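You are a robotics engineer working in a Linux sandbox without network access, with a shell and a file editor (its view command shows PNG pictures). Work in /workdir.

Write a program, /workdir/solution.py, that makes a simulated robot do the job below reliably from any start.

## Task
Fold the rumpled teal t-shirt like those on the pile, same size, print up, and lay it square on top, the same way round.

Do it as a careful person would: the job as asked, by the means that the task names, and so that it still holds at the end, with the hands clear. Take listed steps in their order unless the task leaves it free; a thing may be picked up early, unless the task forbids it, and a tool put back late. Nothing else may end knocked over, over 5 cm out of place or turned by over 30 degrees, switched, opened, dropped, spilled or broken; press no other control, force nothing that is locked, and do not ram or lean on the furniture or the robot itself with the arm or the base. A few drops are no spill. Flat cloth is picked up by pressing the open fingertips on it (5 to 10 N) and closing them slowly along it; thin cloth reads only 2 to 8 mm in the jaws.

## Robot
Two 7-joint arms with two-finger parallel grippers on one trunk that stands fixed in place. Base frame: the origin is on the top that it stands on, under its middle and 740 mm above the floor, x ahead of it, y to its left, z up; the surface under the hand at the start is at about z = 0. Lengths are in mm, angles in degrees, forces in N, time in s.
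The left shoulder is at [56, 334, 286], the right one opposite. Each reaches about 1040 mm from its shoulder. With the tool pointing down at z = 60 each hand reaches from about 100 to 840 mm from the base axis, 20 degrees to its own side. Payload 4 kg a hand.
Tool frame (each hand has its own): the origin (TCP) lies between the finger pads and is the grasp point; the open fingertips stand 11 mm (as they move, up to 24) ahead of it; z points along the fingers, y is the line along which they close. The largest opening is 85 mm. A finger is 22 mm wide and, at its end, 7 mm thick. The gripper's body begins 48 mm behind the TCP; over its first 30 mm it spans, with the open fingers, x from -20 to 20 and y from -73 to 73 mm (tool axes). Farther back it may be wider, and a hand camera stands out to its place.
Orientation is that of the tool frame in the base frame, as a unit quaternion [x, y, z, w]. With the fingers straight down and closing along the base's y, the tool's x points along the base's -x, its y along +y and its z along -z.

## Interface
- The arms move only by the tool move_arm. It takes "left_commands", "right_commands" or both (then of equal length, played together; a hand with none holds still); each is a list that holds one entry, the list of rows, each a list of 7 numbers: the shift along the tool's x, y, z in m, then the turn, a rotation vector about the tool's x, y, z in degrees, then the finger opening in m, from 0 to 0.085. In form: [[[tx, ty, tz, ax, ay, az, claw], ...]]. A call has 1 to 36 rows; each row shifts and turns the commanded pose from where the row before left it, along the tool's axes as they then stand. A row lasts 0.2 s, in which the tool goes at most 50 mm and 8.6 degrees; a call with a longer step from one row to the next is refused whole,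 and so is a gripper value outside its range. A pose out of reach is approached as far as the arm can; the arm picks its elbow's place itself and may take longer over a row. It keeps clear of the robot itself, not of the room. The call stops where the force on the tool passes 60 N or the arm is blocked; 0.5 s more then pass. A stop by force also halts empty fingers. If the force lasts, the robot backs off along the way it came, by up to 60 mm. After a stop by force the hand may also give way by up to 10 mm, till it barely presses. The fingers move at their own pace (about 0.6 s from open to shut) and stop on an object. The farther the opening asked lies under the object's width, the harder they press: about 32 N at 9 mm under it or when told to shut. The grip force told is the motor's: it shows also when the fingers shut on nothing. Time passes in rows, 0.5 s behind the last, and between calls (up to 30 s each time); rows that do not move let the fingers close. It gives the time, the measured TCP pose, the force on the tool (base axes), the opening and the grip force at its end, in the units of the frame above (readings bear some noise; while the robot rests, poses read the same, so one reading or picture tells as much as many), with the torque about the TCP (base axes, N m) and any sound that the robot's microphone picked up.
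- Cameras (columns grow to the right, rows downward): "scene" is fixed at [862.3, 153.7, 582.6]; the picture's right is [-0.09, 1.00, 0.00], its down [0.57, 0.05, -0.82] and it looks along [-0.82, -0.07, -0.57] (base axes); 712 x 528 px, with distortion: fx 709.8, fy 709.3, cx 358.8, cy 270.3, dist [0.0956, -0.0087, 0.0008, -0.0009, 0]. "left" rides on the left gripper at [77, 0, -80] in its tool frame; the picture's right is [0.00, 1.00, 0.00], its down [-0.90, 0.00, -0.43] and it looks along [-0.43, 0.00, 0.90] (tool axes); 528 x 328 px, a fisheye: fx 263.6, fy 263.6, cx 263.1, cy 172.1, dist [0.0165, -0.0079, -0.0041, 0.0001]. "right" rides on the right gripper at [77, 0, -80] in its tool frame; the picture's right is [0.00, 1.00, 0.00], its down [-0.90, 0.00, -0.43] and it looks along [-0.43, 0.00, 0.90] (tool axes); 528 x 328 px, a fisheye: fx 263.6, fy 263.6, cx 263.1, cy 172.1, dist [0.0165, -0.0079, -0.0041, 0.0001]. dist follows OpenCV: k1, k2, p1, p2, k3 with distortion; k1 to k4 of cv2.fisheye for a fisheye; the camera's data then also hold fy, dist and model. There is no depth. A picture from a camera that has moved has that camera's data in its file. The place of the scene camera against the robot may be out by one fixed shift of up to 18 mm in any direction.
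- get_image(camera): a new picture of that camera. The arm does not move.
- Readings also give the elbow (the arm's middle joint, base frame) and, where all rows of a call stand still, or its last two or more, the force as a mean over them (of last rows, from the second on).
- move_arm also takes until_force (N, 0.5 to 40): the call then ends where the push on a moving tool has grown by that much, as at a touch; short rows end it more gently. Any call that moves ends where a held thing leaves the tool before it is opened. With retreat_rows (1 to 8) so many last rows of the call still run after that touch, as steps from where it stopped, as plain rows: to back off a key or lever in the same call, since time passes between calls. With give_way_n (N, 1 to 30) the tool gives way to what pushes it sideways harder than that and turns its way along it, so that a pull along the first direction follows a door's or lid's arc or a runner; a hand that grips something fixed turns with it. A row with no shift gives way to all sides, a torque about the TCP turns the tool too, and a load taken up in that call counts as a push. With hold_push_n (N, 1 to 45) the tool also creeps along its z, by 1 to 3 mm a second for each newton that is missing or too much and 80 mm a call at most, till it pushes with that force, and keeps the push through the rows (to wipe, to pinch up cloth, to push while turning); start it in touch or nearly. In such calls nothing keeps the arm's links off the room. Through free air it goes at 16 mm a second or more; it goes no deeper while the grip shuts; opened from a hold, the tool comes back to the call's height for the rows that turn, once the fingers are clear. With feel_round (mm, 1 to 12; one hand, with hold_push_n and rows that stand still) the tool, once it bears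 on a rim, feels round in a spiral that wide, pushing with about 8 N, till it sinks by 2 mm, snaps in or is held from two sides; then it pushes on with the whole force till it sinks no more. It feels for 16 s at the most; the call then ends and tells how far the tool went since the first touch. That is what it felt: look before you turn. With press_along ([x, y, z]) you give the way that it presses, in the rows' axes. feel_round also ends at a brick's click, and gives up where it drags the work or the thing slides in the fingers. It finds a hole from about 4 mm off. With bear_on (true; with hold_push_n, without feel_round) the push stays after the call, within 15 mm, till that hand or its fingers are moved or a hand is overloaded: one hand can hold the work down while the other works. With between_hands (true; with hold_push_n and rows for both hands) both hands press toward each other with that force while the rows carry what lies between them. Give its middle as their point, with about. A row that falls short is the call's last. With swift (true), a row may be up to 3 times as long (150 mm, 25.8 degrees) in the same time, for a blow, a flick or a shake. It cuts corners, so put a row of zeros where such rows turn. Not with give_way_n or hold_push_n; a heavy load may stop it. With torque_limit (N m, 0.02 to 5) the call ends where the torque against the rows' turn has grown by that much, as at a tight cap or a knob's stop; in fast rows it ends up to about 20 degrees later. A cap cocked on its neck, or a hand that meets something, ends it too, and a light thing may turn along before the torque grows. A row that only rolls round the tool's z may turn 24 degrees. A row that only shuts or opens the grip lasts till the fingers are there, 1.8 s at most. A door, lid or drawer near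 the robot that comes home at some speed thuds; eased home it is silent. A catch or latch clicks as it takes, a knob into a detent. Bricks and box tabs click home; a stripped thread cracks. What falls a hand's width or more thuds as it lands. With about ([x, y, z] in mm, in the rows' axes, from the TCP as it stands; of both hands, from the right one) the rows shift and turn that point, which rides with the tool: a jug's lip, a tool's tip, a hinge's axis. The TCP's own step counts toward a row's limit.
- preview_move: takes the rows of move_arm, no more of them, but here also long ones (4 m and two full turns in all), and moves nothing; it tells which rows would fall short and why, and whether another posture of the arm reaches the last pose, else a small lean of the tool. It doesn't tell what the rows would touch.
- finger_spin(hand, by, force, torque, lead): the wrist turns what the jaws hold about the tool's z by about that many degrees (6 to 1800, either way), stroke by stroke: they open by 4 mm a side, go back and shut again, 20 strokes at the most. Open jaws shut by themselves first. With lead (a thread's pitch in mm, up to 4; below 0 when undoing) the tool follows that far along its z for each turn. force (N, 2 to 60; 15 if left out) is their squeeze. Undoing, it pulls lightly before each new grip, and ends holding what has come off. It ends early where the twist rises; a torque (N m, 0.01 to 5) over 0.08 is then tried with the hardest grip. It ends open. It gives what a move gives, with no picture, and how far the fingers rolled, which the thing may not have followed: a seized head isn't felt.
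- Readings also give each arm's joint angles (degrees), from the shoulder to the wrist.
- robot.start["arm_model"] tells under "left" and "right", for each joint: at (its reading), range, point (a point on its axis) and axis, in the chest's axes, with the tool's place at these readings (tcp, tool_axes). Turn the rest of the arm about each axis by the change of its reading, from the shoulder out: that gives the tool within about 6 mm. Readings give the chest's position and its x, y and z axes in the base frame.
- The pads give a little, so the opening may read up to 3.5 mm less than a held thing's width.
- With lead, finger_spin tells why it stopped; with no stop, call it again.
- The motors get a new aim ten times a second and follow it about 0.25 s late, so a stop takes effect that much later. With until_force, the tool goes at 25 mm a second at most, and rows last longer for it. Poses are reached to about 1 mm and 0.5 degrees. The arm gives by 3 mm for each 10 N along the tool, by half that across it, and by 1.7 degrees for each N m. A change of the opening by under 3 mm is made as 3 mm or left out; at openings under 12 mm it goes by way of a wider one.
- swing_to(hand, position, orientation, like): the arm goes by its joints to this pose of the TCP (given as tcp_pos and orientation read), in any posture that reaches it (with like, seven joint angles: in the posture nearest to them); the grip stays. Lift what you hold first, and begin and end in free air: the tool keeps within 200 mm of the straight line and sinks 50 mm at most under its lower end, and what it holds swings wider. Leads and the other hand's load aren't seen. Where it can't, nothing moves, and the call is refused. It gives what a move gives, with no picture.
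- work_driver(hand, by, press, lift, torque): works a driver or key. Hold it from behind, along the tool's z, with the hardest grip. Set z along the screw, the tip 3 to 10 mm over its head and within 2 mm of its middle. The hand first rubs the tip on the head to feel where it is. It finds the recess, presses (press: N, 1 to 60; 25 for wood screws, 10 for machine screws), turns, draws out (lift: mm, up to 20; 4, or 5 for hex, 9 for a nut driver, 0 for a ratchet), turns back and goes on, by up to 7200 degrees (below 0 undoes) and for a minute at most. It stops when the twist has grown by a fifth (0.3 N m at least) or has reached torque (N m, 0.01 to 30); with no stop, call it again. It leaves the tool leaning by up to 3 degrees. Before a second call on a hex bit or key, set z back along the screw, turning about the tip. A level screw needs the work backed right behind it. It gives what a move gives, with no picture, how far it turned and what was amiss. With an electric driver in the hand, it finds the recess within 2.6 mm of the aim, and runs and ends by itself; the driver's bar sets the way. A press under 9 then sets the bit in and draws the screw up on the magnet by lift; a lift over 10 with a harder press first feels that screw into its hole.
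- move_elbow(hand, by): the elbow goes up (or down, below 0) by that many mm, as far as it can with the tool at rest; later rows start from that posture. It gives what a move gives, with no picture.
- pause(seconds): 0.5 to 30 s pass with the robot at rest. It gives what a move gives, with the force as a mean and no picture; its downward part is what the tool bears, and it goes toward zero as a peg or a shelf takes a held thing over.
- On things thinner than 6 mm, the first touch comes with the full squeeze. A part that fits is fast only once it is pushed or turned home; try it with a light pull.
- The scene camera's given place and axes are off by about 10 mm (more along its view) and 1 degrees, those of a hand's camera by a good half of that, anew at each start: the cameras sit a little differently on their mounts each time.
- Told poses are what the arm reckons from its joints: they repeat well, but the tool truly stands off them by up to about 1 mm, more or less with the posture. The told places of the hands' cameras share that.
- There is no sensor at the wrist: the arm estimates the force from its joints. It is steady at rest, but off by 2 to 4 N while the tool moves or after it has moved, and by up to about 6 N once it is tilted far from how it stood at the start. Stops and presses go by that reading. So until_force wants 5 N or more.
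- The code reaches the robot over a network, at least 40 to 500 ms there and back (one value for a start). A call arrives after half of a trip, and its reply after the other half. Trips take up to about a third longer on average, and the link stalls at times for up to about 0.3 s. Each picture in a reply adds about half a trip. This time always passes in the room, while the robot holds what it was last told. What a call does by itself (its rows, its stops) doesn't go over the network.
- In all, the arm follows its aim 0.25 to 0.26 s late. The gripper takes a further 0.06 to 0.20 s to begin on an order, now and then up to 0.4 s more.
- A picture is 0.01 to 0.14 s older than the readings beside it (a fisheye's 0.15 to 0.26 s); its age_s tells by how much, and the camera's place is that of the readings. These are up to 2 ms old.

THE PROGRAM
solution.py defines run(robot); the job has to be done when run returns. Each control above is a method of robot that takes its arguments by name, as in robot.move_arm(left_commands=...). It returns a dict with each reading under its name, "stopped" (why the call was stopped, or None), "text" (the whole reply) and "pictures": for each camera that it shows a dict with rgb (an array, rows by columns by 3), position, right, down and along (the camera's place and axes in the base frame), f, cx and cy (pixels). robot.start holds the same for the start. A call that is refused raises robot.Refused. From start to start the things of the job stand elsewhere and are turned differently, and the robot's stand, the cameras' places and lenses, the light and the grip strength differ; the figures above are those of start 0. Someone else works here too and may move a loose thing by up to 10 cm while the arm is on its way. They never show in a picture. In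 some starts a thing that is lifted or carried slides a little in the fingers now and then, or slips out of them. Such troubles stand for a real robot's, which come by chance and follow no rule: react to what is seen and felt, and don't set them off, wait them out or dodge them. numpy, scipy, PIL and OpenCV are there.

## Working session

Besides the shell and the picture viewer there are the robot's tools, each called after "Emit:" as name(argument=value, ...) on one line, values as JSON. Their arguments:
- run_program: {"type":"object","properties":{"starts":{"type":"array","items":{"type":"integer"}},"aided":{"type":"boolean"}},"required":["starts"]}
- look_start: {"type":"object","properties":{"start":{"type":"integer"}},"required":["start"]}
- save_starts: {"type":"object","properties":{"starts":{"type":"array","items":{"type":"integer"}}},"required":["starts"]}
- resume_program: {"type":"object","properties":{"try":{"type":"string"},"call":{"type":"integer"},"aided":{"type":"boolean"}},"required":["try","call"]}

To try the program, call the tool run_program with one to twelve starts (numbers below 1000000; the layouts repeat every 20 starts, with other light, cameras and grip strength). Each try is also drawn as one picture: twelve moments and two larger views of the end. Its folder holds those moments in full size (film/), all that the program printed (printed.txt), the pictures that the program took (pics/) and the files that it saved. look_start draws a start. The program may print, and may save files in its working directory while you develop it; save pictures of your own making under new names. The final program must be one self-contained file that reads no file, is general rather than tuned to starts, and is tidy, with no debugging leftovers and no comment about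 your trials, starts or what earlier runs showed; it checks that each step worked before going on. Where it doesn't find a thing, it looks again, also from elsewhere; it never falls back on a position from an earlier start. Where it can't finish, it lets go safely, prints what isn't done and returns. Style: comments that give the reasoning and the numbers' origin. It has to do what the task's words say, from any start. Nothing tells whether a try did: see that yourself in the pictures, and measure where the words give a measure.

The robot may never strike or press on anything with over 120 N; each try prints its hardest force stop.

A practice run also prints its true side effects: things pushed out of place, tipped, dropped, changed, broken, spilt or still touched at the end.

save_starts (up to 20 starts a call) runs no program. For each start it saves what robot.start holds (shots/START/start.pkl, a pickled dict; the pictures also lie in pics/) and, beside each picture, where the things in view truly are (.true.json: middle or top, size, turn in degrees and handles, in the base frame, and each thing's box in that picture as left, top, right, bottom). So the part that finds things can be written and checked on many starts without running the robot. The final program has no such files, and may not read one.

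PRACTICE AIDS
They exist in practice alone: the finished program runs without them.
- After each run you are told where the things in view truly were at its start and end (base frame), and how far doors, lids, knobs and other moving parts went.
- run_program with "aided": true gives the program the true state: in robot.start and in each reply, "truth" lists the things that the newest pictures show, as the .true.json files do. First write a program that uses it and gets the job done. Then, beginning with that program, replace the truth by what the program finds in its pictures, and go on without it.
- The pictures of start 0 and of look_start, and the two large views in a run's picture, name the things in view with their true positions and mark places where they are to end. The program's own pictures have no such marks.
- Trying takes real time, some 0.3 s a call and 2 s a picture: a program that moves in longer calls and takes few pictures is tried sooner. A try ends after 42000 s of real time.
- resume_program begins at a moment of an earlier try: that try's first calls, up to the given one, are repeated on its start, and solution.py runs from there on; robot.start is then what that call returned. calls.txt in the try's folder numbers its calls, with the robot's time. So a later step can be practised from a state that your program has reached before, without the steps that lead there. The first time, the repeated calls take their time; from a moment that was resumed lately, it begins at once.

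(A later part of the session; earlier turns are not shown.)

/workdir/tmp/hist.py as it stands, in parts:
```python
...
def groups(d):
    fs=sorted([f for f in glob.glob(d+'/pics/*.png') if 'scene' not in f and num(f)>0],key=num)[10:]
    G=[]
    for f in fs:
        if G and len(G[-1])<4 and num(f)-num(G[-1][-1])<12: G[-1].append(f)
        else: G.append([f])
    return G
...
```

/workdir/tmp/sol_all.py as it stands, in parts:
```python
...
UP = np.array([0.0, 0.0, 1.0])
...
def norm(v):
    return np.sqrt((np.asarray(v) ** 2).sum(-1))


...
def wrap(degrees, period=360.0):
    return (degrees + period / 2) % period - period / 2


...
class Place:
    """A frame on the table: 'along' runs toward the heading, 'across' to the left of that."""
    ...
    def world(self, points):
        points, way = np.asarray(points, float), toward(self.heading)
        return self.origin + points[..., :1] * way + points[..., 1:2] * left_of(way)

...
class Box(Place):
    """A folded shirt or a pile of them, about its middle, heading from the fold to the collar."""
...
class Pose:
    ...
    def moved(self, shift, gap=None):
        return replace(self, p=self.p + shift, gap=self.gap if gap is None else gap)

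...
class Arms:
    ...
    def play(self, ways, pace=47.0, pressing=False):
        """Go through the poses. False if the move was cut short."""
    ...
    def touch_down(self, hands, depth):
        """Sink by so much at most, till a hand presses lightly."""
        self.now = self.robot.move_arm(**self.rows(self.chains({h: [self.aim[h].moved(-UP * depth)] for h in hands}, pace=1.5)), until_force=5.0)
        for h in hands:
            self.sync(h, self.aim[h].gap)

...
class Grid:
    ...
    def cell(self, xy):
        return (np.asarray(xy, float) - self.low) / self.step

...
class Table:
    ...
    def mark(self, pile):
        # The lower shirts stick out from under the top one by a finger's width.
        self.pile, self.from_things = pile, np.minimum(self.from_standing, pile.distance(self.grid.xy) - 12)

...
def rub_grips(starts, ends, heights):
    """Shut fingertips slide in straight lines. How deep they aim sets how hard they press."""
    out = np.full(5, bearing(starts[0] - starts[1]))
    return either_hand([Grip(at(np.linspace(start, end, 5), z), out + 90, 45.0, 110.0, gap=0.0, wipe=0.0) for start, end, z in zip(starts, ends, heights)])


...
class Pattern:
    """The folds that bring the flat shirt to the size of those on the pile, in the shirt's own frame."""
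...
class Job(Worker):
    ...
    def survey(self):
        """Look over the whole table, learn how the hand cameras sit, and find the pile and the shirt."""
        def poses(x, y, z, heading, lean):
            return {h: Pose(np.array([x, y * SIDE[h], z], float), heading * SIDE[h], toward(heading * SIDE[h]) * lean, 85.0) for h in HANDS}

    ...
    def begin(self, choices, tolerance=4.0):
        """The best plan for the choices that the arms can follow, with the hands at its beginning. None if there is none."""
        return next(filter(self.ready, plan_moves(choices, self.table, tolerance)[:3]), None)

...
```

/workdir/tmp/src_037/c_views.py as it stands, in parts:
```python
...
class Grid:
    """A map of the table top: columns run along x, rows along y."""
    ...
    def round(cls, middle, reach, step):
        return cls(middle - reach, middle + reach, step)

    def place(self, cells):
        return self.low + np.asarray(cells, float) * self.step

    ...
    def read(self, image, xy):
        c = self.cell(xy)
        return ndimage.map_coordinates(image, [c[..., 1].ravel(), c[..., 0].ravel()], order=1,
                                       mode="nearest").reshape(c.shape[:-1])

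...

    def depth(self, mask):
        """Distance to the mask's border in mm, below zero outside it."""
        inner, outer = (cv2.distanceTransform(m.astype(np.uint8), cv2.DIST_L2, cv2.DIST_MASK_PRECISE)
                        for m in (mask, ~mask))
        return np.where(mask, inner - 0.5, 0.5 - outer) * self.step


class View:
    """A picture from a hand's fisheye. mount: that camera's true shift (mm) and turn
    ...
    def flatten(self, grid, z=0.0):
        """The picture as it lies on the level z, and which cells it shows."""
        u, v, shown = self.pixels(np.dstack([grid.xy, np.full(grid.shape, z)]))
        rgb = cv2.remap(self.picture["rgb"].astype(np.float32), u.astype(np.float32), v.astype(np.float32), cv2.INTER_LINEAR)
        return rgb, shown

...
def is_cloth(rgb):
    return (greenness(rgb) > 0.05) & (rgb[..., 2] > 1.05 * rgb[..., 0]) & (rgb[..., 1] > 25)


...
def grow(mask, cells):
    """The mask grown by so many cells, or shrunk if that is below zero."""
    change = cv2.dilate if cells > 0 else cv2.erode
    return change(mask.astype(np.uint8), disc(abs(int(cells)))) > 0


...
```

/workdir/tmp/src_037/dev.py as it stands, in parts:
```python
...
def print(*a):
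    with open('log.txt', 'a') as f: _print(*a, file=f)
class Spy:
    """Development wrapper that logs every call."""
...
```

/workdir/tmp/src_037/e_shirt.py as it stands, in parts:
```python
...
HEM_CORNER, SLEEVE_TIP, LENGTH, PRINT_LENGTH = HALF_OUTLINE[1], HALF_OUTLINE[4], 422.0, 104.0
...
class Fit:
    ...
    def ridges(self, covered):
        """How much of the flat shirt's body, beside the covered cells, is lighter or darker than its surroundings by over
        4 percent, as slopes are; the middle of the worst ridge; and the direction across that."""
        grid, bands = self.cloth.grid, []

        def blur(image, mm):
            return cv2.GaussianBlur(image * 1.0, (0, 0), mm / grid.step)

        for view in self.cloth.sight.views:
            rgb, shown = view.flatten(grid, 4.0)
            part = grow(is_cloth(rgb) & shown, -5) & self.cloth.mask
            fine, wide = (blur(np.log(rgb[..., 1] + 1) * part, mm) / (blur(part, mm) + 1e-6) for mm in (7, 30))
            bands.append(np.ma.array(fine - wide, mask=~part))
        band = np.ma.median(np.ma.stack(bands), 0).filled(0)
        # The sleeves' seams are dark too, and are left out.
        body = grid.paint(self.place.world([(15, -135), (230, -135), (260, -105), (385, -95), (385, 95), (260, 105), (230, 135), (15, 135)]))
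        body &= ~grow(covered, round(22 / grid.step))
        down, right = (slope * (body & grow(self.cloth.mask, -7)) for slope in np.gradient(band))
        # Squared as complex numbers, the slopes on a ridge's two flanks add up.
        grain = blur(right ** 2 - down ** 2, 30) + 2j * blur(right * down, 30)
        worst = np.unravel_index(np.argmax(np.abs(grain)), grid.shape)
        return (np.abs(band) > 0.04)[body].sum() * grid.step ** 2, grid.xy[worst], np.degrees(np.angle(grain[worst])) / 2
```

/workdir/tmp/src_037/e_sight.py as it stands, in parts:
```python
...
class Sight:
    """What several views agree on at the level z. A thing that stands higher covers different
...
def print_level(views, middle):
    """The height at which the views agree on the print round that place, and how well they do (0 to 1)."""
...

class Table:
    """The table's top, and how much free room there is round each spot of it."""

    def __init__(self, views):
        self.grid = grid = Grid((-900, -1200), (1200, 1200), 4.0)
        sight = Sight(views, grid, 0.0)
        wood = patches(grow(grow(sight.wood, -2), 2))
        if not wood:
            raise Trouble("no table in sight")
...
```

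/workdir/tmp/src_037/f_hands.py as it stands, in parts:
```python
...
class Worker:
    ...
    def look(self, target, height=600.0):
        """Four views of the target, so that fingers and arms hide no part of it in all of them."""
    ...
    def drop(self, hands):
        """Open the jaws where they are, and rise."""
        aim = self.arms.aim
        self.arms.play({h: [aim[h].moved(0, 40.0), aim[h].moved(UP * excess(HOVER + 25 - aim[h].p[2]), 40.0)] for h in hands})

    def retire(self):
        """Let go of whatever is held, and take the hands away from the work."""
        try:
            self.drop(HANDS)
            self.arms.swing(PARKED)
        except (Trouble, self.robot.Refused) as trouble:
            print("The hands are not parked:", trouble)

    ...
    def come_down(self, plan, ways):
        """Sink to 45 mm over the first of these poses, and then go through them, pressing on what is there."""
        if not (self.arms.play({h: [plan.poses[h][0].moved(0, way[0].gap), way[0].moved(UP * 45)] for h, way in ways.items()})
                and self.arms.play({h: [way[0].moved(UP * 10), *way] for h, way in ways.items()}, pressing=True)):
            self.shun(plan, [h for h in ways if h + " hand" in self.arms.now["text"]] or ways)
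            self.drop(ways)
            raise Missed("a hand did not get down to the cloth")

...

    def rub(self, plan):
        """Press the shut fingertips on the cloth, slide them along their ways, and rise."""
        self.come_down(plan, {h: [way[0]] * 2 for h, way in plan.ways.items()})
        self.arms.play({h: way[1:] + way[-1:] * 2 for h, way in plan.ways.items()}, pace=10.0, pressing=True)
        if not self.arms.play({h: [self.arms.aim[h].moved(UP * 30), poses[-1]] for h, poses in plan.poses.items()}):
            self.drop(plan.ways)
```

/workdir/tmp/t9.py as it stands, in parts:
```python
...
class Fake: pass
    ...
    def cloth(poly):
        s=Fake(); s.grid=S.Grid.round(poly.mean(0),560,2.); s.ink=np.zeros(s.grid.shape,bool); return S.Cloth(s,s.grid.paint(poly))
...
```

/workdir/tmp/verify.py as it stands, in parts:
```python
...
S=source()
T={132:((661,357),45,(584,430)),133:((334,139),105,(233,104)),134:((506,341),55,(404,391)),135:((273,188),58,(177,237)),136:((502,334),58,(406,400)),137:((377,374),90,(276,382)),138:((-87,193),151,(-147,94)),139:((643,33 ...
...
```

View /workdir/tmp/cr2.png

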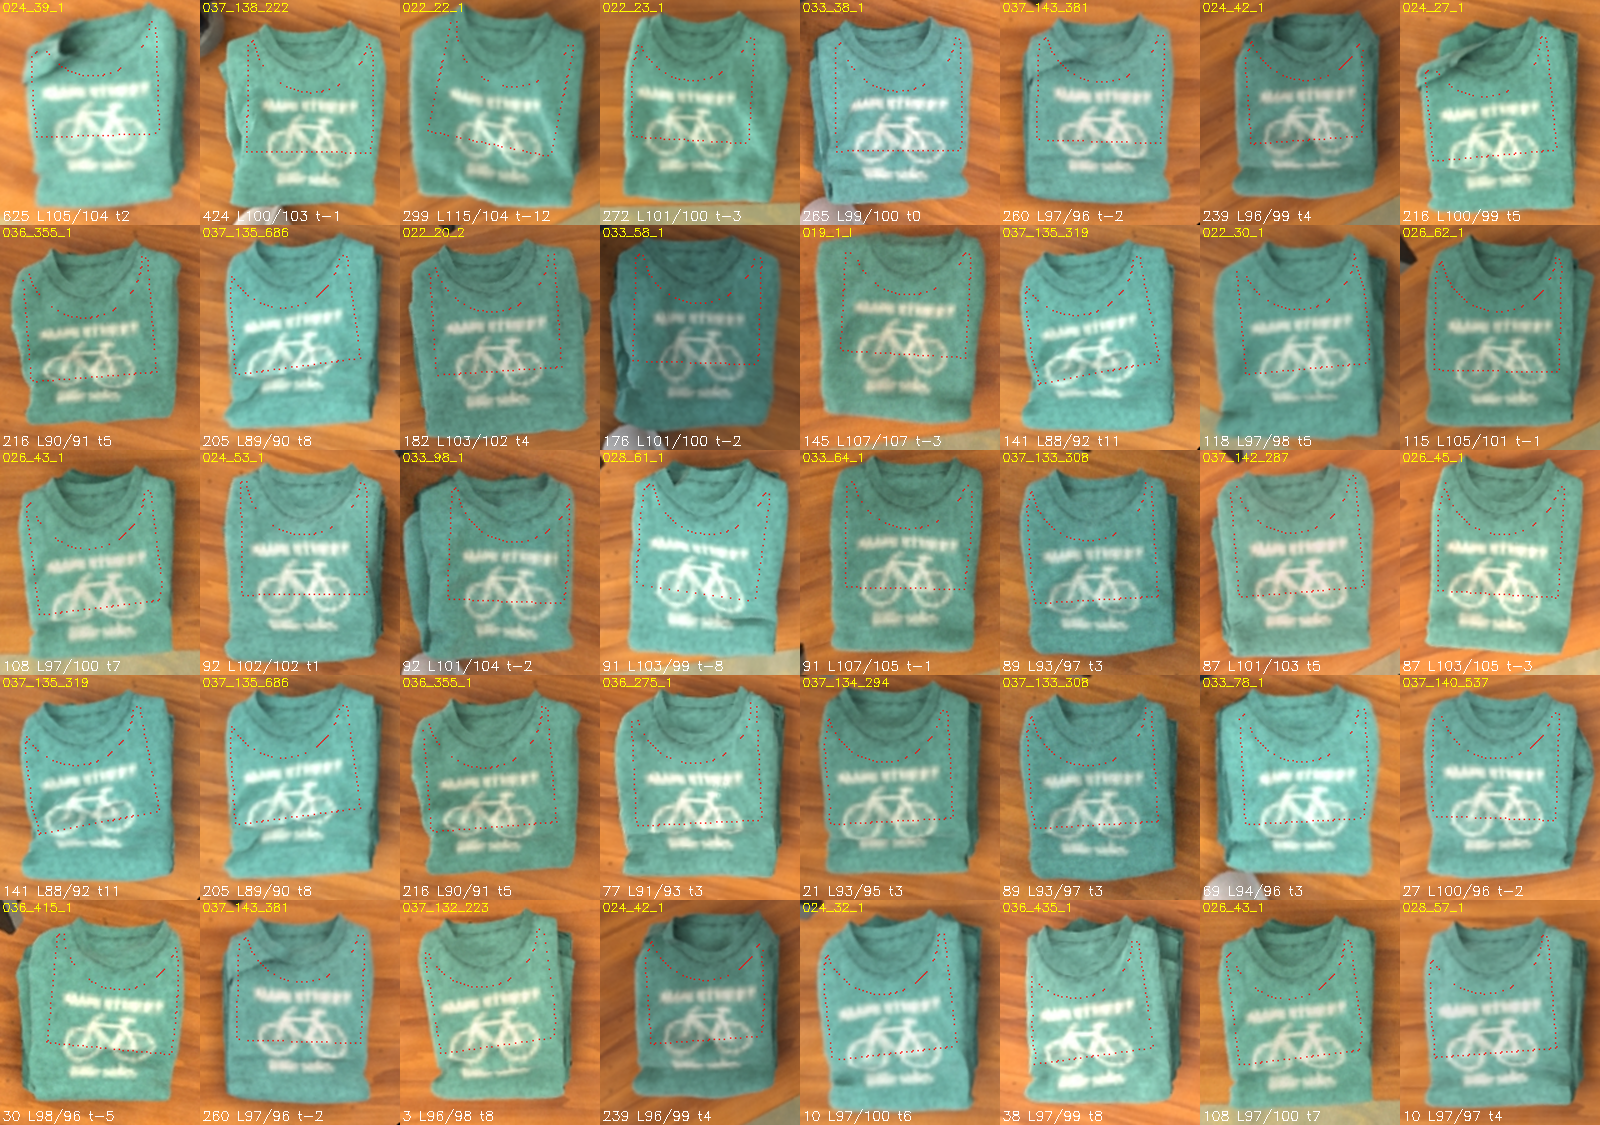

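```bash
cd /workdir; cat tmp/mk.sh; cat tmp/rejob.py | head -40; cat src/dev.py; sed -n 22,121p src/d_plan.py; grep -n "print('\|self.final" src/*.py | cut -c1-200; sed -n 1,30p dev/x7.py | cut -c1-220; grep -n "def grow" -A14 src/c_views.py
```

```text
cat src/[a-y]_*.py src/dev.py "$@" > solution.py; date
from looks import *
def job(run,s):
    d=f'/workdir/runs/{run}_start{s}'; sv=pickle.load(open(d+'/survey.pkl','rb'))
    j=S.Job.__new__(S.Job); j.mounts=sv['mounts']; j.pile=S.Box(**sv['pile'])
    j.table=S.Table([S.View(p[0],p[1],j.mounts[p[0]]) for p in hand_pics(d)[:10]]); j.table.mark(j.pile); j.pattern=S.Pattern(j.pile); j.sites={}; j.drawn=None
    return j


import time as _time, json as _json, re as _re
_T0 = _time.time()
_print = print
def print(*a):
    with open('log.txt', 'a') as f: _print(*a, file=f)
class Spy:
    """Development wrapper that logs every call."""
    def __init__(s, robot):
        s._r = robot; s.start = robot.start; s.Refused = robot.Refused; s.n = 0; s.truth = None; s.pile = None
        s._truth(robot.start)
    def _truth(s, st):
        for t in st.get('truth') or []:
            if t['name'] == 'toddler t-shirt': s.truth = t
            if t['name'].startswith('folded') and t['centre'][2] > 45: s.pile = t
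    def __getattr__(s, name):
        f = getattr(s._r, name)
        def call(**kw):
            try:
                st = f(**kw)
            except s.Refused as e:
                print('   REFUSED', name, e); raise
            s.n += 1; s._truth(st)
            extra = [l for l in st['text'].split('\n') if not l.startswith(('left_', 'right_', 'time_s', 'chest', 'pictures', 'stops so far')) and 'joints allow a turn' not in l]
            if 'left_tcp_pos' in st and name != 'preview_move':
                out = f"  #{s.n} {name} t={st['time_s']} real={_time.time()-_T0:.0f}"
                for h in ('left', 'right'):
                    if h + '_commands' in kw or kw.get('hand') == h:
                        out += f" | {h[0]} {np.round(st[h+'_tcp_pos']).astype(int).tolist()} F{np.round(st[h+'_force']).astype(int).tolist()} w{st[h+'_gripper_width']}/{st[h+'_gripper_force']:.0f} q{np.round(st[h+'_joint angles']).astype(int).tolist()}".replace(', ', ',')
                print(out, *extra)
            elif name == 'get_image':
                t = s.truth
                print(f"  #{s.n} image {kw['camera']}", '' if not t else _json.dumps({k: t[k] for k in ('own_corners', 'neck', 'lies_open', 'top_z')}).replace('.0,', ',').replace('.0]', ']').replace(' ', ''))
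            else:
                print(f"  #{s.n} {name}", *extra)
            return st
        return call
    cant: float = 0.0    # degrees by which the outer fingertip stands lower than the inner one at the pinch
    wring: float = 60.0  # by how many degrees the jaws may roll on the way, which wrings the cloth in them

    def onward(self):
        return at(unit((self.way[-1] - self.way[-2])[:2]), 0.0)

    def stations(self):
        """All that the middle of the jaws passes: over the pinch, open at it, the way, the end of the wipe, over that."""
        opened = self.way[0] + at(toward(self.out[0]), 0.0) * self.gap / 2
        wiped = self.way[-1] + self.onward() * (self.loose * self.gap / 2 + self.wipe)
        return np.vstack([opened + UP * HOVER, opened, self.way, wiped, wiped + UP * HOVER - self.onward() * 50 * (1 - self.loose)])


class Plan:
    """How the hands lean and twist along their ways so that they keep all limits and are otherwise as
    upright and as square to the cloth as may be. turns: quarter turns from each edge's bearing to the camera."""

    def __init__(self, grips, turns, table):
        self.grips, self.turns, self.table = grips, turns, table
        count = len(next(iter(grips.values())).way)
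        places = np.concatenate([[0, 1], np.linspace(1, KNOTS - 2, count), [KNOTS - 2, KNOTS - 1]])
        self.spread = excess(1 - np.abs(places[:, None] - np.arange(KNOTS)))
        size = len(grips) * KNOTS * 3
        probes = np.vstack([np.zeros(size), 0.05 * np.eye(size)])

        def slopes(x):
            r = self.misfits(x + probes)[0]
            return (r[1:] - r[0]).T / 0.05

        fit = optimize.least_squares(lambda x: self.misfits(x[None])[0][0], np.zeros(size), slopes,
                                     x_scale=10.0, ftol=0.004, max_nfev=45)
        self.cost, self.fault = fit.cost, float(self.misfits(fit.x[None])[1].max())
        # The shut jaws' poses at all stations, and at those of the way alone.
        self.poses = {h: [Pose(*pose, 0.0) for pose in zip(p[0], heading[0], lean[0])]
                      for h, _, _, p, heading, lean, _ in self.tools(fit.x[None])}
        self.ways = {h: poses[2:-2] for h, poses in self.poses.items()}

    def tools(self, x):
        for h, knots in zip(self.grips, np.moveaxis(x.reshape(len(x), -1, KNOTS, 3), 1, 0)):
            grip, values = self.grips[h], self.spread @ knots
            heading = np.pad(grip.out, 2, "edge") + 90 * self.turns[h] + values[..., 0]
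            lean = values[..., 1:] - self.spread[:, :2].sum(1)[:, None] * toward(grip.out[0]) * grip.cant
            axes = tool_axes(heading, lean)
            yield h, grip, knots, tcp_for(grip.stations(), axes), heading, lean, axes

    def misfits(self, x):
        wishes, faults, postures = [], [], []
        for h, grip, knots, p, heading, lean, axes in self.tools(x):
            postures.append(Posture(h, p, heading, axes))
            faults.append(postures[-1].faults(self.table).reshape(len(x), -1))
            # Both fingertips must reach the cloth at the pinch; a lean about the line between them does no harm up to 30 degrees.
            line = axes[:, 1, :, 1]
            cant = np.degrees(line[:, 2]) * np.sign(line[:, :2] @ toward(grip.out[0])) + grip.cant
            cant, nods = cant if grip.gap else cant / 7, np.degrees(axes[:, 1:-2:3, 2, 0])
            faults.append(excess(np.stack([3 * (np.abs(cant) - 4), 2 * (np.abs(nods[:, 0]) - 30), np.abs(knots[:, 1, 0]) - grip.skew,
                                           norm(knots[:, -2, 1:]) - 55], -1)))
            wishes += [knots[..., 0] / [60, grip.slack, 45, 45, 45, 2 * grip.slack, 60], cant[:, None] / 3, (nods - nods[:, :1]) / grip.wring,
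                       (knots[..., 1:] / np.array([50, 20, 50, 50, 50, 22, 50])[:, None]).reshape(len(x), -1),
                       np.diff(knots, axis=1).reshape(len(x), -1) / 30]
        if len(postures) == 1:
            postures.append(PARKED[OTHER[h]].posture(OTHER[h]))
        faults.append(postures[0].clash(postures[1]))
        faults = np.concatenate(faults, -1)
        return np.concatenate([faults / 2, *wishes], -1), faults


def awkwardness(hand, xy):
    """A quick guess at how hard it is for a hand to work at table height there, in mm."""
    own, mast, other = (norm(xy - place) for place in (FOOT[hand], np.zeros(2), FOOT[OTHER[hand]]))
    behind = excess(60 - xy[..., 0]) * np.where(SIDE[hand] * xy[..., 1] < 330, 1, 0.2)
    return excess(290 - own) + excess(own - 700) + 2 * excess(150 - mast) + 2 * excess(170 - other) + 2 * behind


def pair_awkwardness(a, b):
    """The same for the left hand at a and the right hand at b: the arms should not cross."""
    crossed = excess(wrap(np.abs(wrap(bearing(a - b) - 90))) - 100) * 5
    return awkwardness("left", a) + awkwardness("right", b) + crossed


def plan_moves(choices, table, tolerance=4.0):
    """The sound plans for the choices, each a grip for one hand or both, best first.
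    A fault of up to tolerance, in mm or degrees, is left to the margins of the limits."""
    plans = []
    for grips in choices:
        ways = {h: grip.way[:, :2] for h, grip in grips.items()}
        low = np.all([grip.way[:, 2] < 50 for grip in grips.values()], 0)
        guess = pair_awkwardness(ways["left"], ways["right"]) if len(grips) == 2 else awkwardness(*next(iter(ways.items())))
        if guess[low].max() > 400 or any(h in ways and norm(ways[h][0] - spot) < 20 for h, spot in table.shunned):
            continue
        options = []
        for h, grip in grips.items():
            roll = grip.out - bearing(ways[h] - FOOT[h])
            options.append([k for k in range(-9, 10, 2) if abs(roll[0] + 90 * k) < 160 + grip.skew
                            and np.abs(roll + 90 * k).max() < 230])
        plans += [Plan(grips, dict(zip(grips, turns)), table) for turns in itertools.product(*options)]
    return sorted((plan for plan in plans if plan.fault < tolerance), key=lambda plan: plan.cost)


def either_hand(grips):
    return [dict(zip(hands, grips)) for hands in itertools.permutations(HANDS, len(grips))]
src/dev.py:23:                print('   REFUSED', name, e); raise
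src/j_job.py:65:                print('PILE', box)
src/j_job.py:203:            print('fit', round(fit.score), fit.place, 'stray', fit.stray, 'missing', fit.missing, np.round(list(misfits.values())).tolist(), print_up, 'area', cloth.area, 'len', norm(
src/j_job.py:279:            print('fold', done, round(fit.score), fit.place, 'stray', fit.stray, 'missing', fit.missing)
src/j_job.py:293:        print('packet', packet, 'skew', round(fold, 1), round(sides, 1), 'hem', self.pattern.hem)
src/j_job.py:319:        self.final = views
src/j_job.py:329:        print('CHECK', level, round(agreement, 2), over.ravel(), round(filled, 3), round(wrap(box.heading - pile.heading, 90), 1), ink.mean(0))
src/j_job.py:338:        print('COLLAR', collar, high - low)

import re as _re2
np.set_printoptions(precision=0,suppress=True,legacy='1.25',linewidth=200)
def _prev(arms,ways):
    ch=arms.chains(ways,pace=1000.,turn=60.)
    t=arms.robot._r.preview_move(**arms.rows(ch))['text']
    return ch,[(m[0],int(m[1]),m[2][18:],float(m[3])) for m in _re2.findall(r'(left|right) hand would fall short: row (\d+)[^(]*\(row \d+: ([^;]*); short by ([\d.]+)',t)]
def _gaps(h,q): return norm(q.posture(h).balls[:11,:2]-FOOT['left'])-RADII[:11]-52
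def run(robot):
    job=Job(Spy(robot)); job.survey(); T=job.table; P=Pattern(T.pile); arms=job.arms
    for site in [(284,-336,66),(300,-384,78),(332,-416,96),(414,-285,114),(590,-355,148),(204,-288,354),(188,-64,312)]:
        place=Place(np.array(site[:2],float),site[2])
        for plan in plan_moves(P.carry(P.packet(place),T.pile),T,12.)[:3]:
            ok=arms.swing({h:w[0] for h,w in plan.poses.items()})
            ch,r=_prev(arms,{h:w[1:] for h,w in plan.poses.items()}) if ok else (None,[])
            print('PLAN',site,round(plan.cost),round(plan.fault,1),plan.turns,ok,r,*[f'{h[0]} H{w[-3].heading:.0f} L{w[-3].lean} @10 L{w[10].lean}' for h,w in plan.poses.items()],*[_gaps(h,ch[h][row]) for h,row,_,_ in r 
101:def grow(mask, cells):
102-    """The mask grown by so many cells, or shrunk if that is below zero."""
103-    change = cv2.dilate if cells > 0 else cv2.erode
104-    return change(mask.astype(np.uint8), disc(abs(int(cells)))) > 0
105-
106-
107-def patches(mask):
108-    """The mask's connected parts, largest first."""
109-    count, labels, stats, _ = cv2.connectedComponentsWithStats(mask.astype(np.uint8), connectivity=4)
110-    return [labels == k for k in sorted(range(1, count), key=lambda k: -stats[k, cv2.CC_STAT_AREA])[:12]]
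111-
112-
113-def grain_matches(views, grid):
114-    """Pairs of spots of wood grain that two views share: (view, view, place, place, weight)."""
115-    half, slack = 14, 10
```

```bash
cd /workdir; export OMP_NUM_THREADS=1; sed -n 196,232p src/j_job.py | cut -c1-60 | head -12; python3 - <<'EOF'
p='/workdir/src/e_sight.py'; s=open(p).read()
new='''class Face:
    """The upper side of the top shirt on the pile, whose print lies at that level."""

    def __init__(self, views, pile, level):
        self.grid, self.level = Grid.round(pile.origin, 180, 1.5), level
        self.sight = Sight(views, self.grid, level)
        ink, self.place = self.grid.xy[np.mean(self.sight.inks, 0) >= 0.5], pile
        # The place is that of the print's top line. It is 20 mm high, more while its slant is unknown, and square to the way to the collar.
        for height in (28, 20, 20):
            local = self.place.local(ink)
            along, across = local[local[:, 0] > np.percentile(local[:, 0], 99) - height].T
            slant = np.degrees(np.arctan(np.polyfit(across, along, 1)[0]))
            self.place = Place(self.place.world((along.mean(), across.mean())), self.place.heading - slant)
        along, across = self.place.local(ink).T
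        self.middle, self.collar = ink.mean(0), self.place.world((65, 0))
        # How much of the print's length is tucked away in creases, in its left and its right half.
        self.tucks = np.array([PRINT_LENGTH - np.ptp(np.percentile(along[side * across > 0], (1, 99))) for side in (1, -1)])

    def pleats(self):
        """How many square mm of chest and shoulders lie in lines that are over 2 percent darker than the cloth beside them."""
        grid, views, local = self.grid, self.sight.views, self.place.local(self.grid.xy)
        # The collar's seams and the shirt's edges are such lines too, and are left out.
        chest = (norm((local - (88, 0)) / 70) > 1) & (local[..., 0] > -55) & (np.abs(local[..., 1]) < 76)
        chest &= grid.depth(Sight(views, grid, self.level - 8).cloth) > 10
        # A pleat's shadow is some 4 mm wide and at least 20 long; the weave's specks are shorter.
        patch = Grid.round(np.zeros(2), 24.75, grid.step).xy + grid.step / 2
        blurs = np.array([[np.exp(-norm(Place(np.zeros(2), turn).local(patch) / (9, width)) ** 2 / 2) for turn in range(0, 180, 15)] for width in (2, 6)])
        narrow, wide = blurs / blurs.sum((-1, -2), keepdims=True)
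        areas = []
        for view, ink in zip(views, self.sight.inks):
            rgb, shown = view.flatten(grid, self.level)
            part, light = grow(is_cloth(rgb) & shown & ~ink, -3) & chest, np.log(rgb[..., 1] + 1.0)
            light = (light - grid.blur(light, 9, part)) * part
            areas.append((np.max([cv2.filter2D(light, -1, kernel) for kernel in wide - narrow], 0) > 0.02)[part].sum())
        return np.mean(areas) * grid.step ** 2


class Table:'''
s=s.replace('class Table:',new,1); open(p,'w').write(s)
p='/workdir/src/c_views.py'; s=open(p).read()
s=s.replace('''    def depth(self, mask):''','''    def blur(self, image, mm, part=True):
        """The image's mean round each cell, with that spread, over the cells of the part."""
        total, weight = (cv2.GaussianBlur(np.ones(self.shape) * part * layer, (0, 0), mm / self.step) for layer in (image, 1.0))
        return total / (weight + 1e-6)

    def depth(self, mask):''',1); open(p,'w').write(s)
p='/workdir/src/e_shirt.py'; s=open(p).read()
s=s.replace('''        grid, bands = self.cloth.grid, []

        def blur(image, mm):
            return cv2.GaussianBlur(image * 1.0, (0, 0), mm / grid.step)

''','''        grid, bands = self.cloth.grid, []
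''',1)
s=s.replace("(blur(np.log(rgb[..., 1] + 1) * part, mm) / (blur(part, mm) + 1e-6) for mm in (7, 30))","(grid.blur(np.log(rgb[..., 1] + 1), mm, part) for mm in (7, 30))",1)
s=s.replace("grain = blur(right ** 2 - down ** 2, 30) + 2j * blur(right * down, 30)","grain = grid.blur(right ** 2 - down ** 2, 30) + 2j * grid.blur(right * down, 30)",1)
open(p,'w').write(s)
EOF
cd tmp; cat > cr3.py <<'EOF'
from hist import *
from cr import R
from verify import T
for r in R:
    name,p,m,F,lev,ag=r
    if name[:3]!='037': continue
    s=int(name[4:7]); d=f'/workdir/runs/037_start{s}'
    pile=S.Box(**p); V=[S.View(h,q,m[h]) for h,q in F]; f=S.Face(V,pile,lev)
    V0=views(d,groups(d)[0]); l0=S.print_level(V0,pile.origin)[0]; f0=S.Face(V0,pile,l0)
    print(name,'tucks',f.tucks.round(),'pleats',round(f.pleats()),'collar',pile.local(f.collar).round(),'true',pile.local(T[s][2]).round()[1],'| bare',l0,f0.tucks.round(),round(f0.pleats()),pile.local(f0.collar).round())
EOF
python3 cr3.py 2>&1 | tail -20 | cut -c1-200
```

```text
        while self.spent() < TIME_IN_ALL:
            cloth = self.find()
            fit = cloth.fit(self.pattern.outline(self.tucked
            covered = fit.under([self.pattern.flap(s) for s 
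            print_up = len(cloth.ink) * cloth.grid.step ** 2
            misfits = {s: fit.side_misfits(s) for s in (1, -
            whole = fit.stray < 2000 and fit.missing < 9000 
            print('fit', round(fit.score), fit.place, 'stray
            # Cloth that is missing is pleated or folded und
            full = fit.missing < 900 + 600 * self.haste()
            try:
                if self.tucked and not full and not print_up
037_132_223 tucks [8. 7.] pleats 0 collar [77. 20.] true 3.0 | bare 58.0 [-3. -3.] 3 [63.  5.]
037_132_537 tucks [-2.  0.] pleats 16 collar [81.  5.] true 3.0 | bare 58.0 [-3. -3.] 3 [63.  5.]
037_133_308 tucks [11.  7.] pleats 81 collar [73. 12.] true 8.0 | bare 56.0 [-2. -3.] 6 [63.  3.]
037_134_294 tucks [12.  9.] pleats 0 collar [77. 17.] true 18.0 | bare 54.0 [-3. -4.] 0 [64.  5.]
037_135_319 tucks [17. 12.] pleats 141 collar [74. 24.] true 9.0 | bare 54.0 [-4. -4.] 0 [63.  5.]
037_135_686 tucks [15. 13.] pleats 204 collar [83. 17.] true 9.0 | bare 54.0 [-4. -4.] 0 [63.  5.]
037_136_493 tucks [4. 3.] pleats 22 collar [82. -5.] true -5.0 | bare 54.0 [-5. -6.] 2 [63.  2.]
037_137_299 tucks [5. 4.] pleats 20 collar [ 69. -13.] true -8.0 | bare 54.0 [-4. -4.] 4 [62.  3.]
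037_137_540 tucks [5. 6.] pleats 23 collar [75. -5.] true -8.0 | bare 54.0 [-4. -4.] 4 [62.  3.]
037_138_222 tucks [4. 2.] pleats 426 collar [ 71. -14.] true -4.0 | bare 60.0 [ 1. -1.] 0 [63.  3.]
037_138_475 tucks [2. 3.] pleats 10 collar [86. -1.] true -4.0 | bare 60.0 [ 1. -1.] 0 [63.  3.]
037_139_265 tucks [5. 3.] pleats 8 collar [72.  9.] true 4.0 | bare 58.0 [-4. -5.] 0 [64.  3.]
037_140_263 tucks [5. 5.] pleats 1 collar [74. -6.] true 4.0 | bare 60.0 [-2. -3.] 3 [63.  4.]
037_140_537 tucks [4. 8.] pleats 19 collar [82.  3.] true 4.0 | bare 60.0 [-2. -3.] 3 [63.  4.]
037_140_698 tucks [3. 3.] pleats 0 collar [79.  9.] true 4.0 | bare 60.0 [-2. -3.] 3 [63.  4.]
037_141_321 tucks [-1. -1.] pleats 32 collar [74. 12.] true 13.0 | bare 54.0 [-5. -6.] 2 [62.  2.]
037_142_287 tucks [2. 1.] pleats 78 collar [83.  7.] true 6.0 | bare 56.0 [-1. -4.] 0 [63.  2.]
037_143_381 tucks [7. 8.] pleats 240 collar [84. -3.] true -2.0 | bare 56.0 [-3. -4.] 0 [65.  4.]
```

```bash
cd /workdir; export OMP_NUM_THREADS=1; python3 - <<'EOF'
p='/workdir/src/f_hands.py'; s=open(p).read()
old=s[s.index('    def rub(self, plan):'):]
new='''    def rub(self, plan, sink=0.0):
        """Press the shut fingertips on the cloth, slide them along their ways, and rise. Where the cloth's
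        level isn't known, they feel for it by up to sink below the ways."""
        arms, ways = self.arms, plan.ways
        self.come_down(plan, {h: [way[0]] * 2 for h, way in ways.items()})
        for h in ways if sink else ():
            arms.touch_down([h], sink)
            ways[h] = [pose.moved(arms.aim[h].p - ways[h][0].p) for pose in ways[h]]
        arms.play({h: way[1:] + way[-1:] * 2 for h, way in ways.items()}, pace=10.0, pressing=True)
        if not arms.play({h: [arms.aim[h].moved(UP * 30), poses[-1]] for h, poses in plan.poses.items()}):
            self.drop(ways)
'''
s=s.replace(old,new); open(p,'w').write(s)
EOF
cat > dev/x8.py <<'EOF'

np.set_printoptions(precision=1,suppress=True,legacy='1.25')
def _north(im): return np.ascontiguousarray(np.swapaxes(im,0,1)[::-1,::-1])
def _top(pl,views):
    g=Grid((-160,-140),(160,140),0.8); g0=Grid((-160,-140),(160,140),0.8); g.xy=pl.world(g0.xy); ims=[]
    for v in views[:2]:
        im=v.flatten(g,80.)[0][...,::-1].astype(np.uint8).copy()
        cv2.polylines(im,[g0.cell([(114.5,94.5),(-114.5,94.5),(-114.5,-94.5),(114.5,-94.5)]).astype(np.int32)],True,(0,0,255),1); ims.append(_north(im))
    return np.vstack(ims)
def run(robot):
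    job=Job(Spy(robot)); job.survey(); seen=job.table.pile
    c,yaw=min([((334,139),105),((506,341),55),((273,188),58),((600,193),43)],key=lambda e:norm(seen.origin-e[0]))
    pile=Box(np.array(c,float),yaw+90.,229.,189.,57.); job.table.mark(pile); ims=[]
    for k in range(4):
        views=job.look(pile.origin,480.); lev=print_level(views,pile.origin)[0]; face=Face(views,pile,lev)
        print('FACE',lev,face.tucks,face.pleats(),pile.local(face.place.origin),wrap(face.place.heading-pile.heading)); ims.append(_top(pile,views)); cv2.imwrite('tops.png',np.hstack(ims))
        if k==3: break
        starts=np.column_stack([np.full(2,24-pile.length/2),Pattern.SPREAD]); ends=starts-np.outer(np.maximum(face.tucks,4.),(1,0))
        plan=job.begin(rub_grips(pile.world(starts),pile.world(ends),[pile.top+26]*2),10.)
        print('PLAN',plan and (plan.cost,plan.fault))
        if not plan: break
        job.rub(plan,24.)
    job.retire()
EOF
bash tmp/mk.sh dev/x8.py; tail -5 runs/037_start134/calls.txt; tail -4 runs/037_start135/calls.txt; sed -n 318,328p runs/037_start135/calls.txt
```

```text
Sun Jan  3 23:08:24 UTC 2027
254 740.9 s get_image
255 741.3 s get_image
256 743.6 s move_arm
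257 750.7 s swing_to
258 754.7 s swing_to
634 1738.8 s get_image
635 1740.6 s move_arm
636 1748.1 s swing_to
637 1753.7 s swing_to
318 853.5 s get_image
319 859.7 s swing_to
320 863.1 s swing_to
321 863.2 s preview_move
322 864.7 s move_arm
323 867.2 s move_arm
324 870.1 s move_arm
325 872.1 s swing_to
326 875.0 s swing_to
327 876.4 s move_arm
328 876.5 s get_image
```

```bash
cd /workdir; python3 - <<'EOF'
import glob,os
d='runs/037_start135'
fs=sorted([int(os.path.basename(f).split('_')[0]) for f in glob.glob(d+'/pics/*.png') if 'scene' not in f and '000_' not in f])
cs=[l.split() for l in open(d+'/calls.txt') if 'get_image' in l]
print(len(fs),len(cs)); print([(f,c[0],c[1]) for f,c in zip(fs,cs) if 315<f<330])
EOF
```

```text
154 154
[(319, '276', '745.4'), (320, '277', '745.4'), (325, '281', '760.3'), (326, '282', '760.4')]
```

Emit:
resume_program(try="037_start134", call=258, aided=true)

```text
start 134: the program crashed; ended at 809 s after 28 calls; force stops 0; side effects: none; picture: runs/038_start134/film.png
truly, at the start (base frame, mm): toddler t-shirt middle [329.0, 67.0, 26.0], its own corners (two of the hem, then the upper outer ends) [[329.0, 85.0, 1.0], [288.0, 33.0, 1.0], [263.0, -1.0, 5.0], [373.0, 155.0, 1.0]], the middle of its top edge [222.0, 23.0, 1.0], 24% lying open; folded toddler t-shirt middle [506.0, 341.0, 52.0], turned 55.0 degrees; folded toddler t-shirt middle [494.0, 346.0, 31.0], turned 56.0 degrees; folded toddler t-shirt middle [495.0, 338.0, 10.0], turned 53.0 degrees; size sign middle [367.0, 651.0, 45.0], turned 45.0 degrees
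truly, at the end (base frame, mm): toddler t-shirt middle [496.0, 187.0, 30.0], its own corners (two of the hem, then the upper outer ends) [[485.0, 192.0, 2.0], [413.0, 277.0, 13.0], [318.0, 203.0, 3.0], [496.0, 222.0, 44.0]], the middle of its top edge [415.0, 198.0, 2.0], 23% lying open; folded toddler t-shirt middle [506.0, 341.0, 52.0], turned 55.0 degrees
Traceback (most recent call last):
  File "solution.py", line 1778, in run
    job=Job(Spy(robot)); job.survey(); seen=job.table.pile
                         ~~~~~~~~~~^^
  File "solution.py", line 1405, in survey
    raise Trouble("no pile of folded shirts in sight")
<run_path>.Trouble: no pile of folded shirts in sight
```

View /workdir/runs/038_start134/film.png

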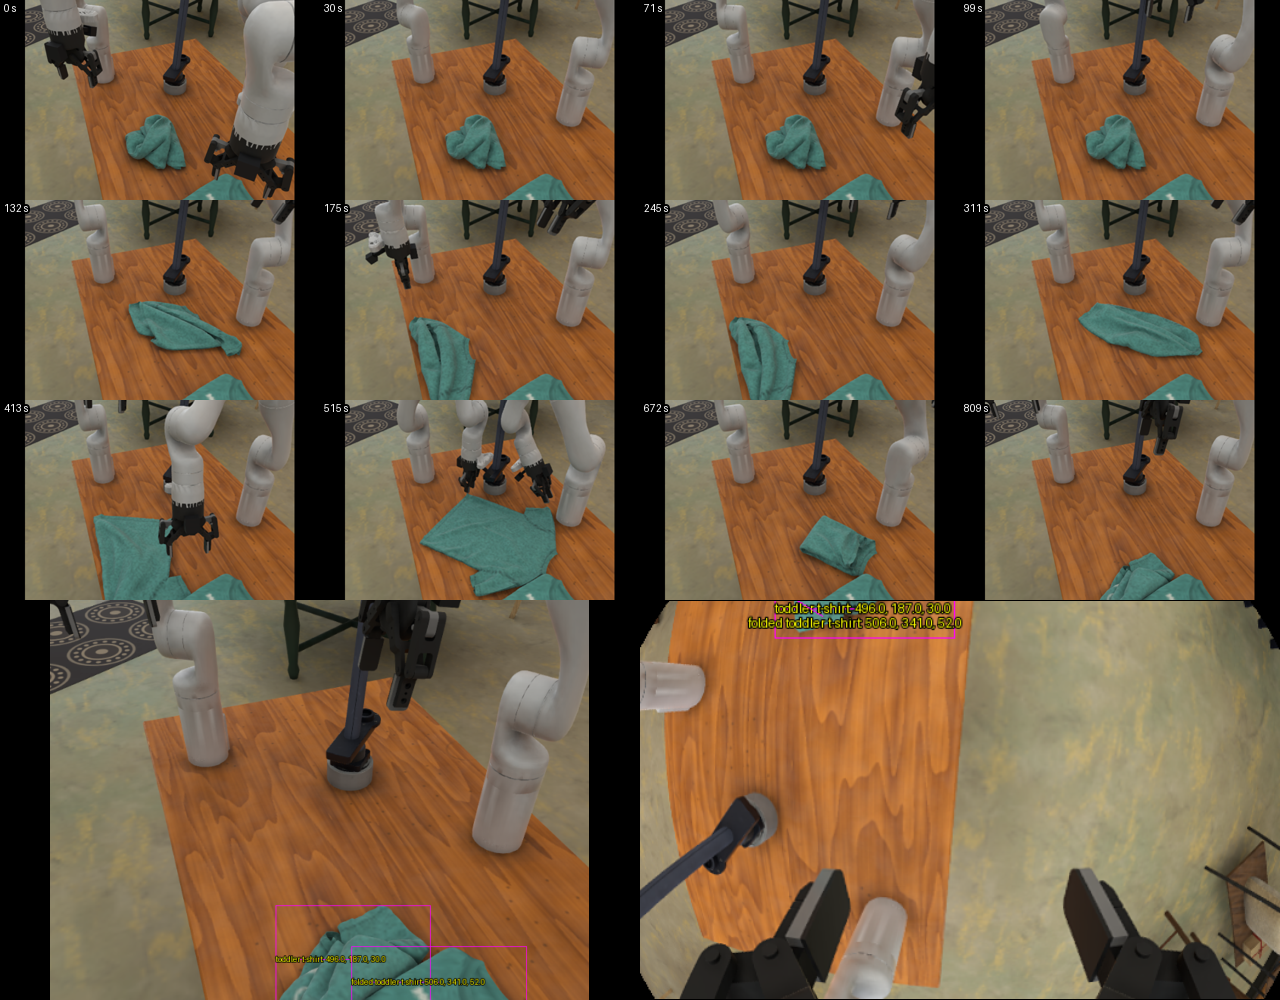

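```bash
cd /workdir; ls runs/038_start134; head -3 runs/038_start134/log.txt | cut -c1-200; for d in runs/0{18,19,20,21,23,25}_start1; do echo $d $(head -1 $d/calls.txt) $(tail -1 $d/calls.txt) $(head -1 $d/log.txt | cut -c1-40); done
```

```text
calls.txt
film
film.png
log.txt
pics
printed.txt
solution.py
  #1 swing_to t=757.4 real=1440 | l [400,330,480] F[2,-1,-1] w39.6/0 q[-2,-11,-1,89,0,81,1]
  #2 swing_to t=761.6 real=1442 | r [400,-330,480] F[-2,-1,0] w39.6/0 q[-1,-11,0,89,0,81,0]
  #3 move_arm t=763.5 real=1443 | l [419,229,560] F[0,-1,0] w85.3/0 q[6,-3,-7,66,-3,95,7] | r [420,-230,560] F[0,1,2] w85.3/0 q[7,-3,-6,66,-3,95,7]
runs/018_start1 1 8.0 s swing_to 357 1247.2 s get_image #1 swing_to t=609.1 real=7 | l [486,47
runs/019_start1 1 8.0 s swing_to 405 1415.8 s swing_to #1 swing_to t=1106.8 real=704 | l [317
runs/020_start1 1 8.0 s swing_to 372 1323.1 s move_arm #1 swing_to t=1108.1 real=8 | l [536,8
runs/021_start1 1 8.0 s swing_to 354 1234.9 s move_arm #1 swing_to t=1107.6 real=7 | l [536,8
runs/023_start1 1 8.0 s swing_to 351 1227.7 s move_arm #1 swing_to t=1108.4 real=2657 | l [53
runs/025_start1 1 8.0 s swing_to 393 1357.8 s move_arm #1 swing_to t=1108.0 real=2428 | l [53
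```

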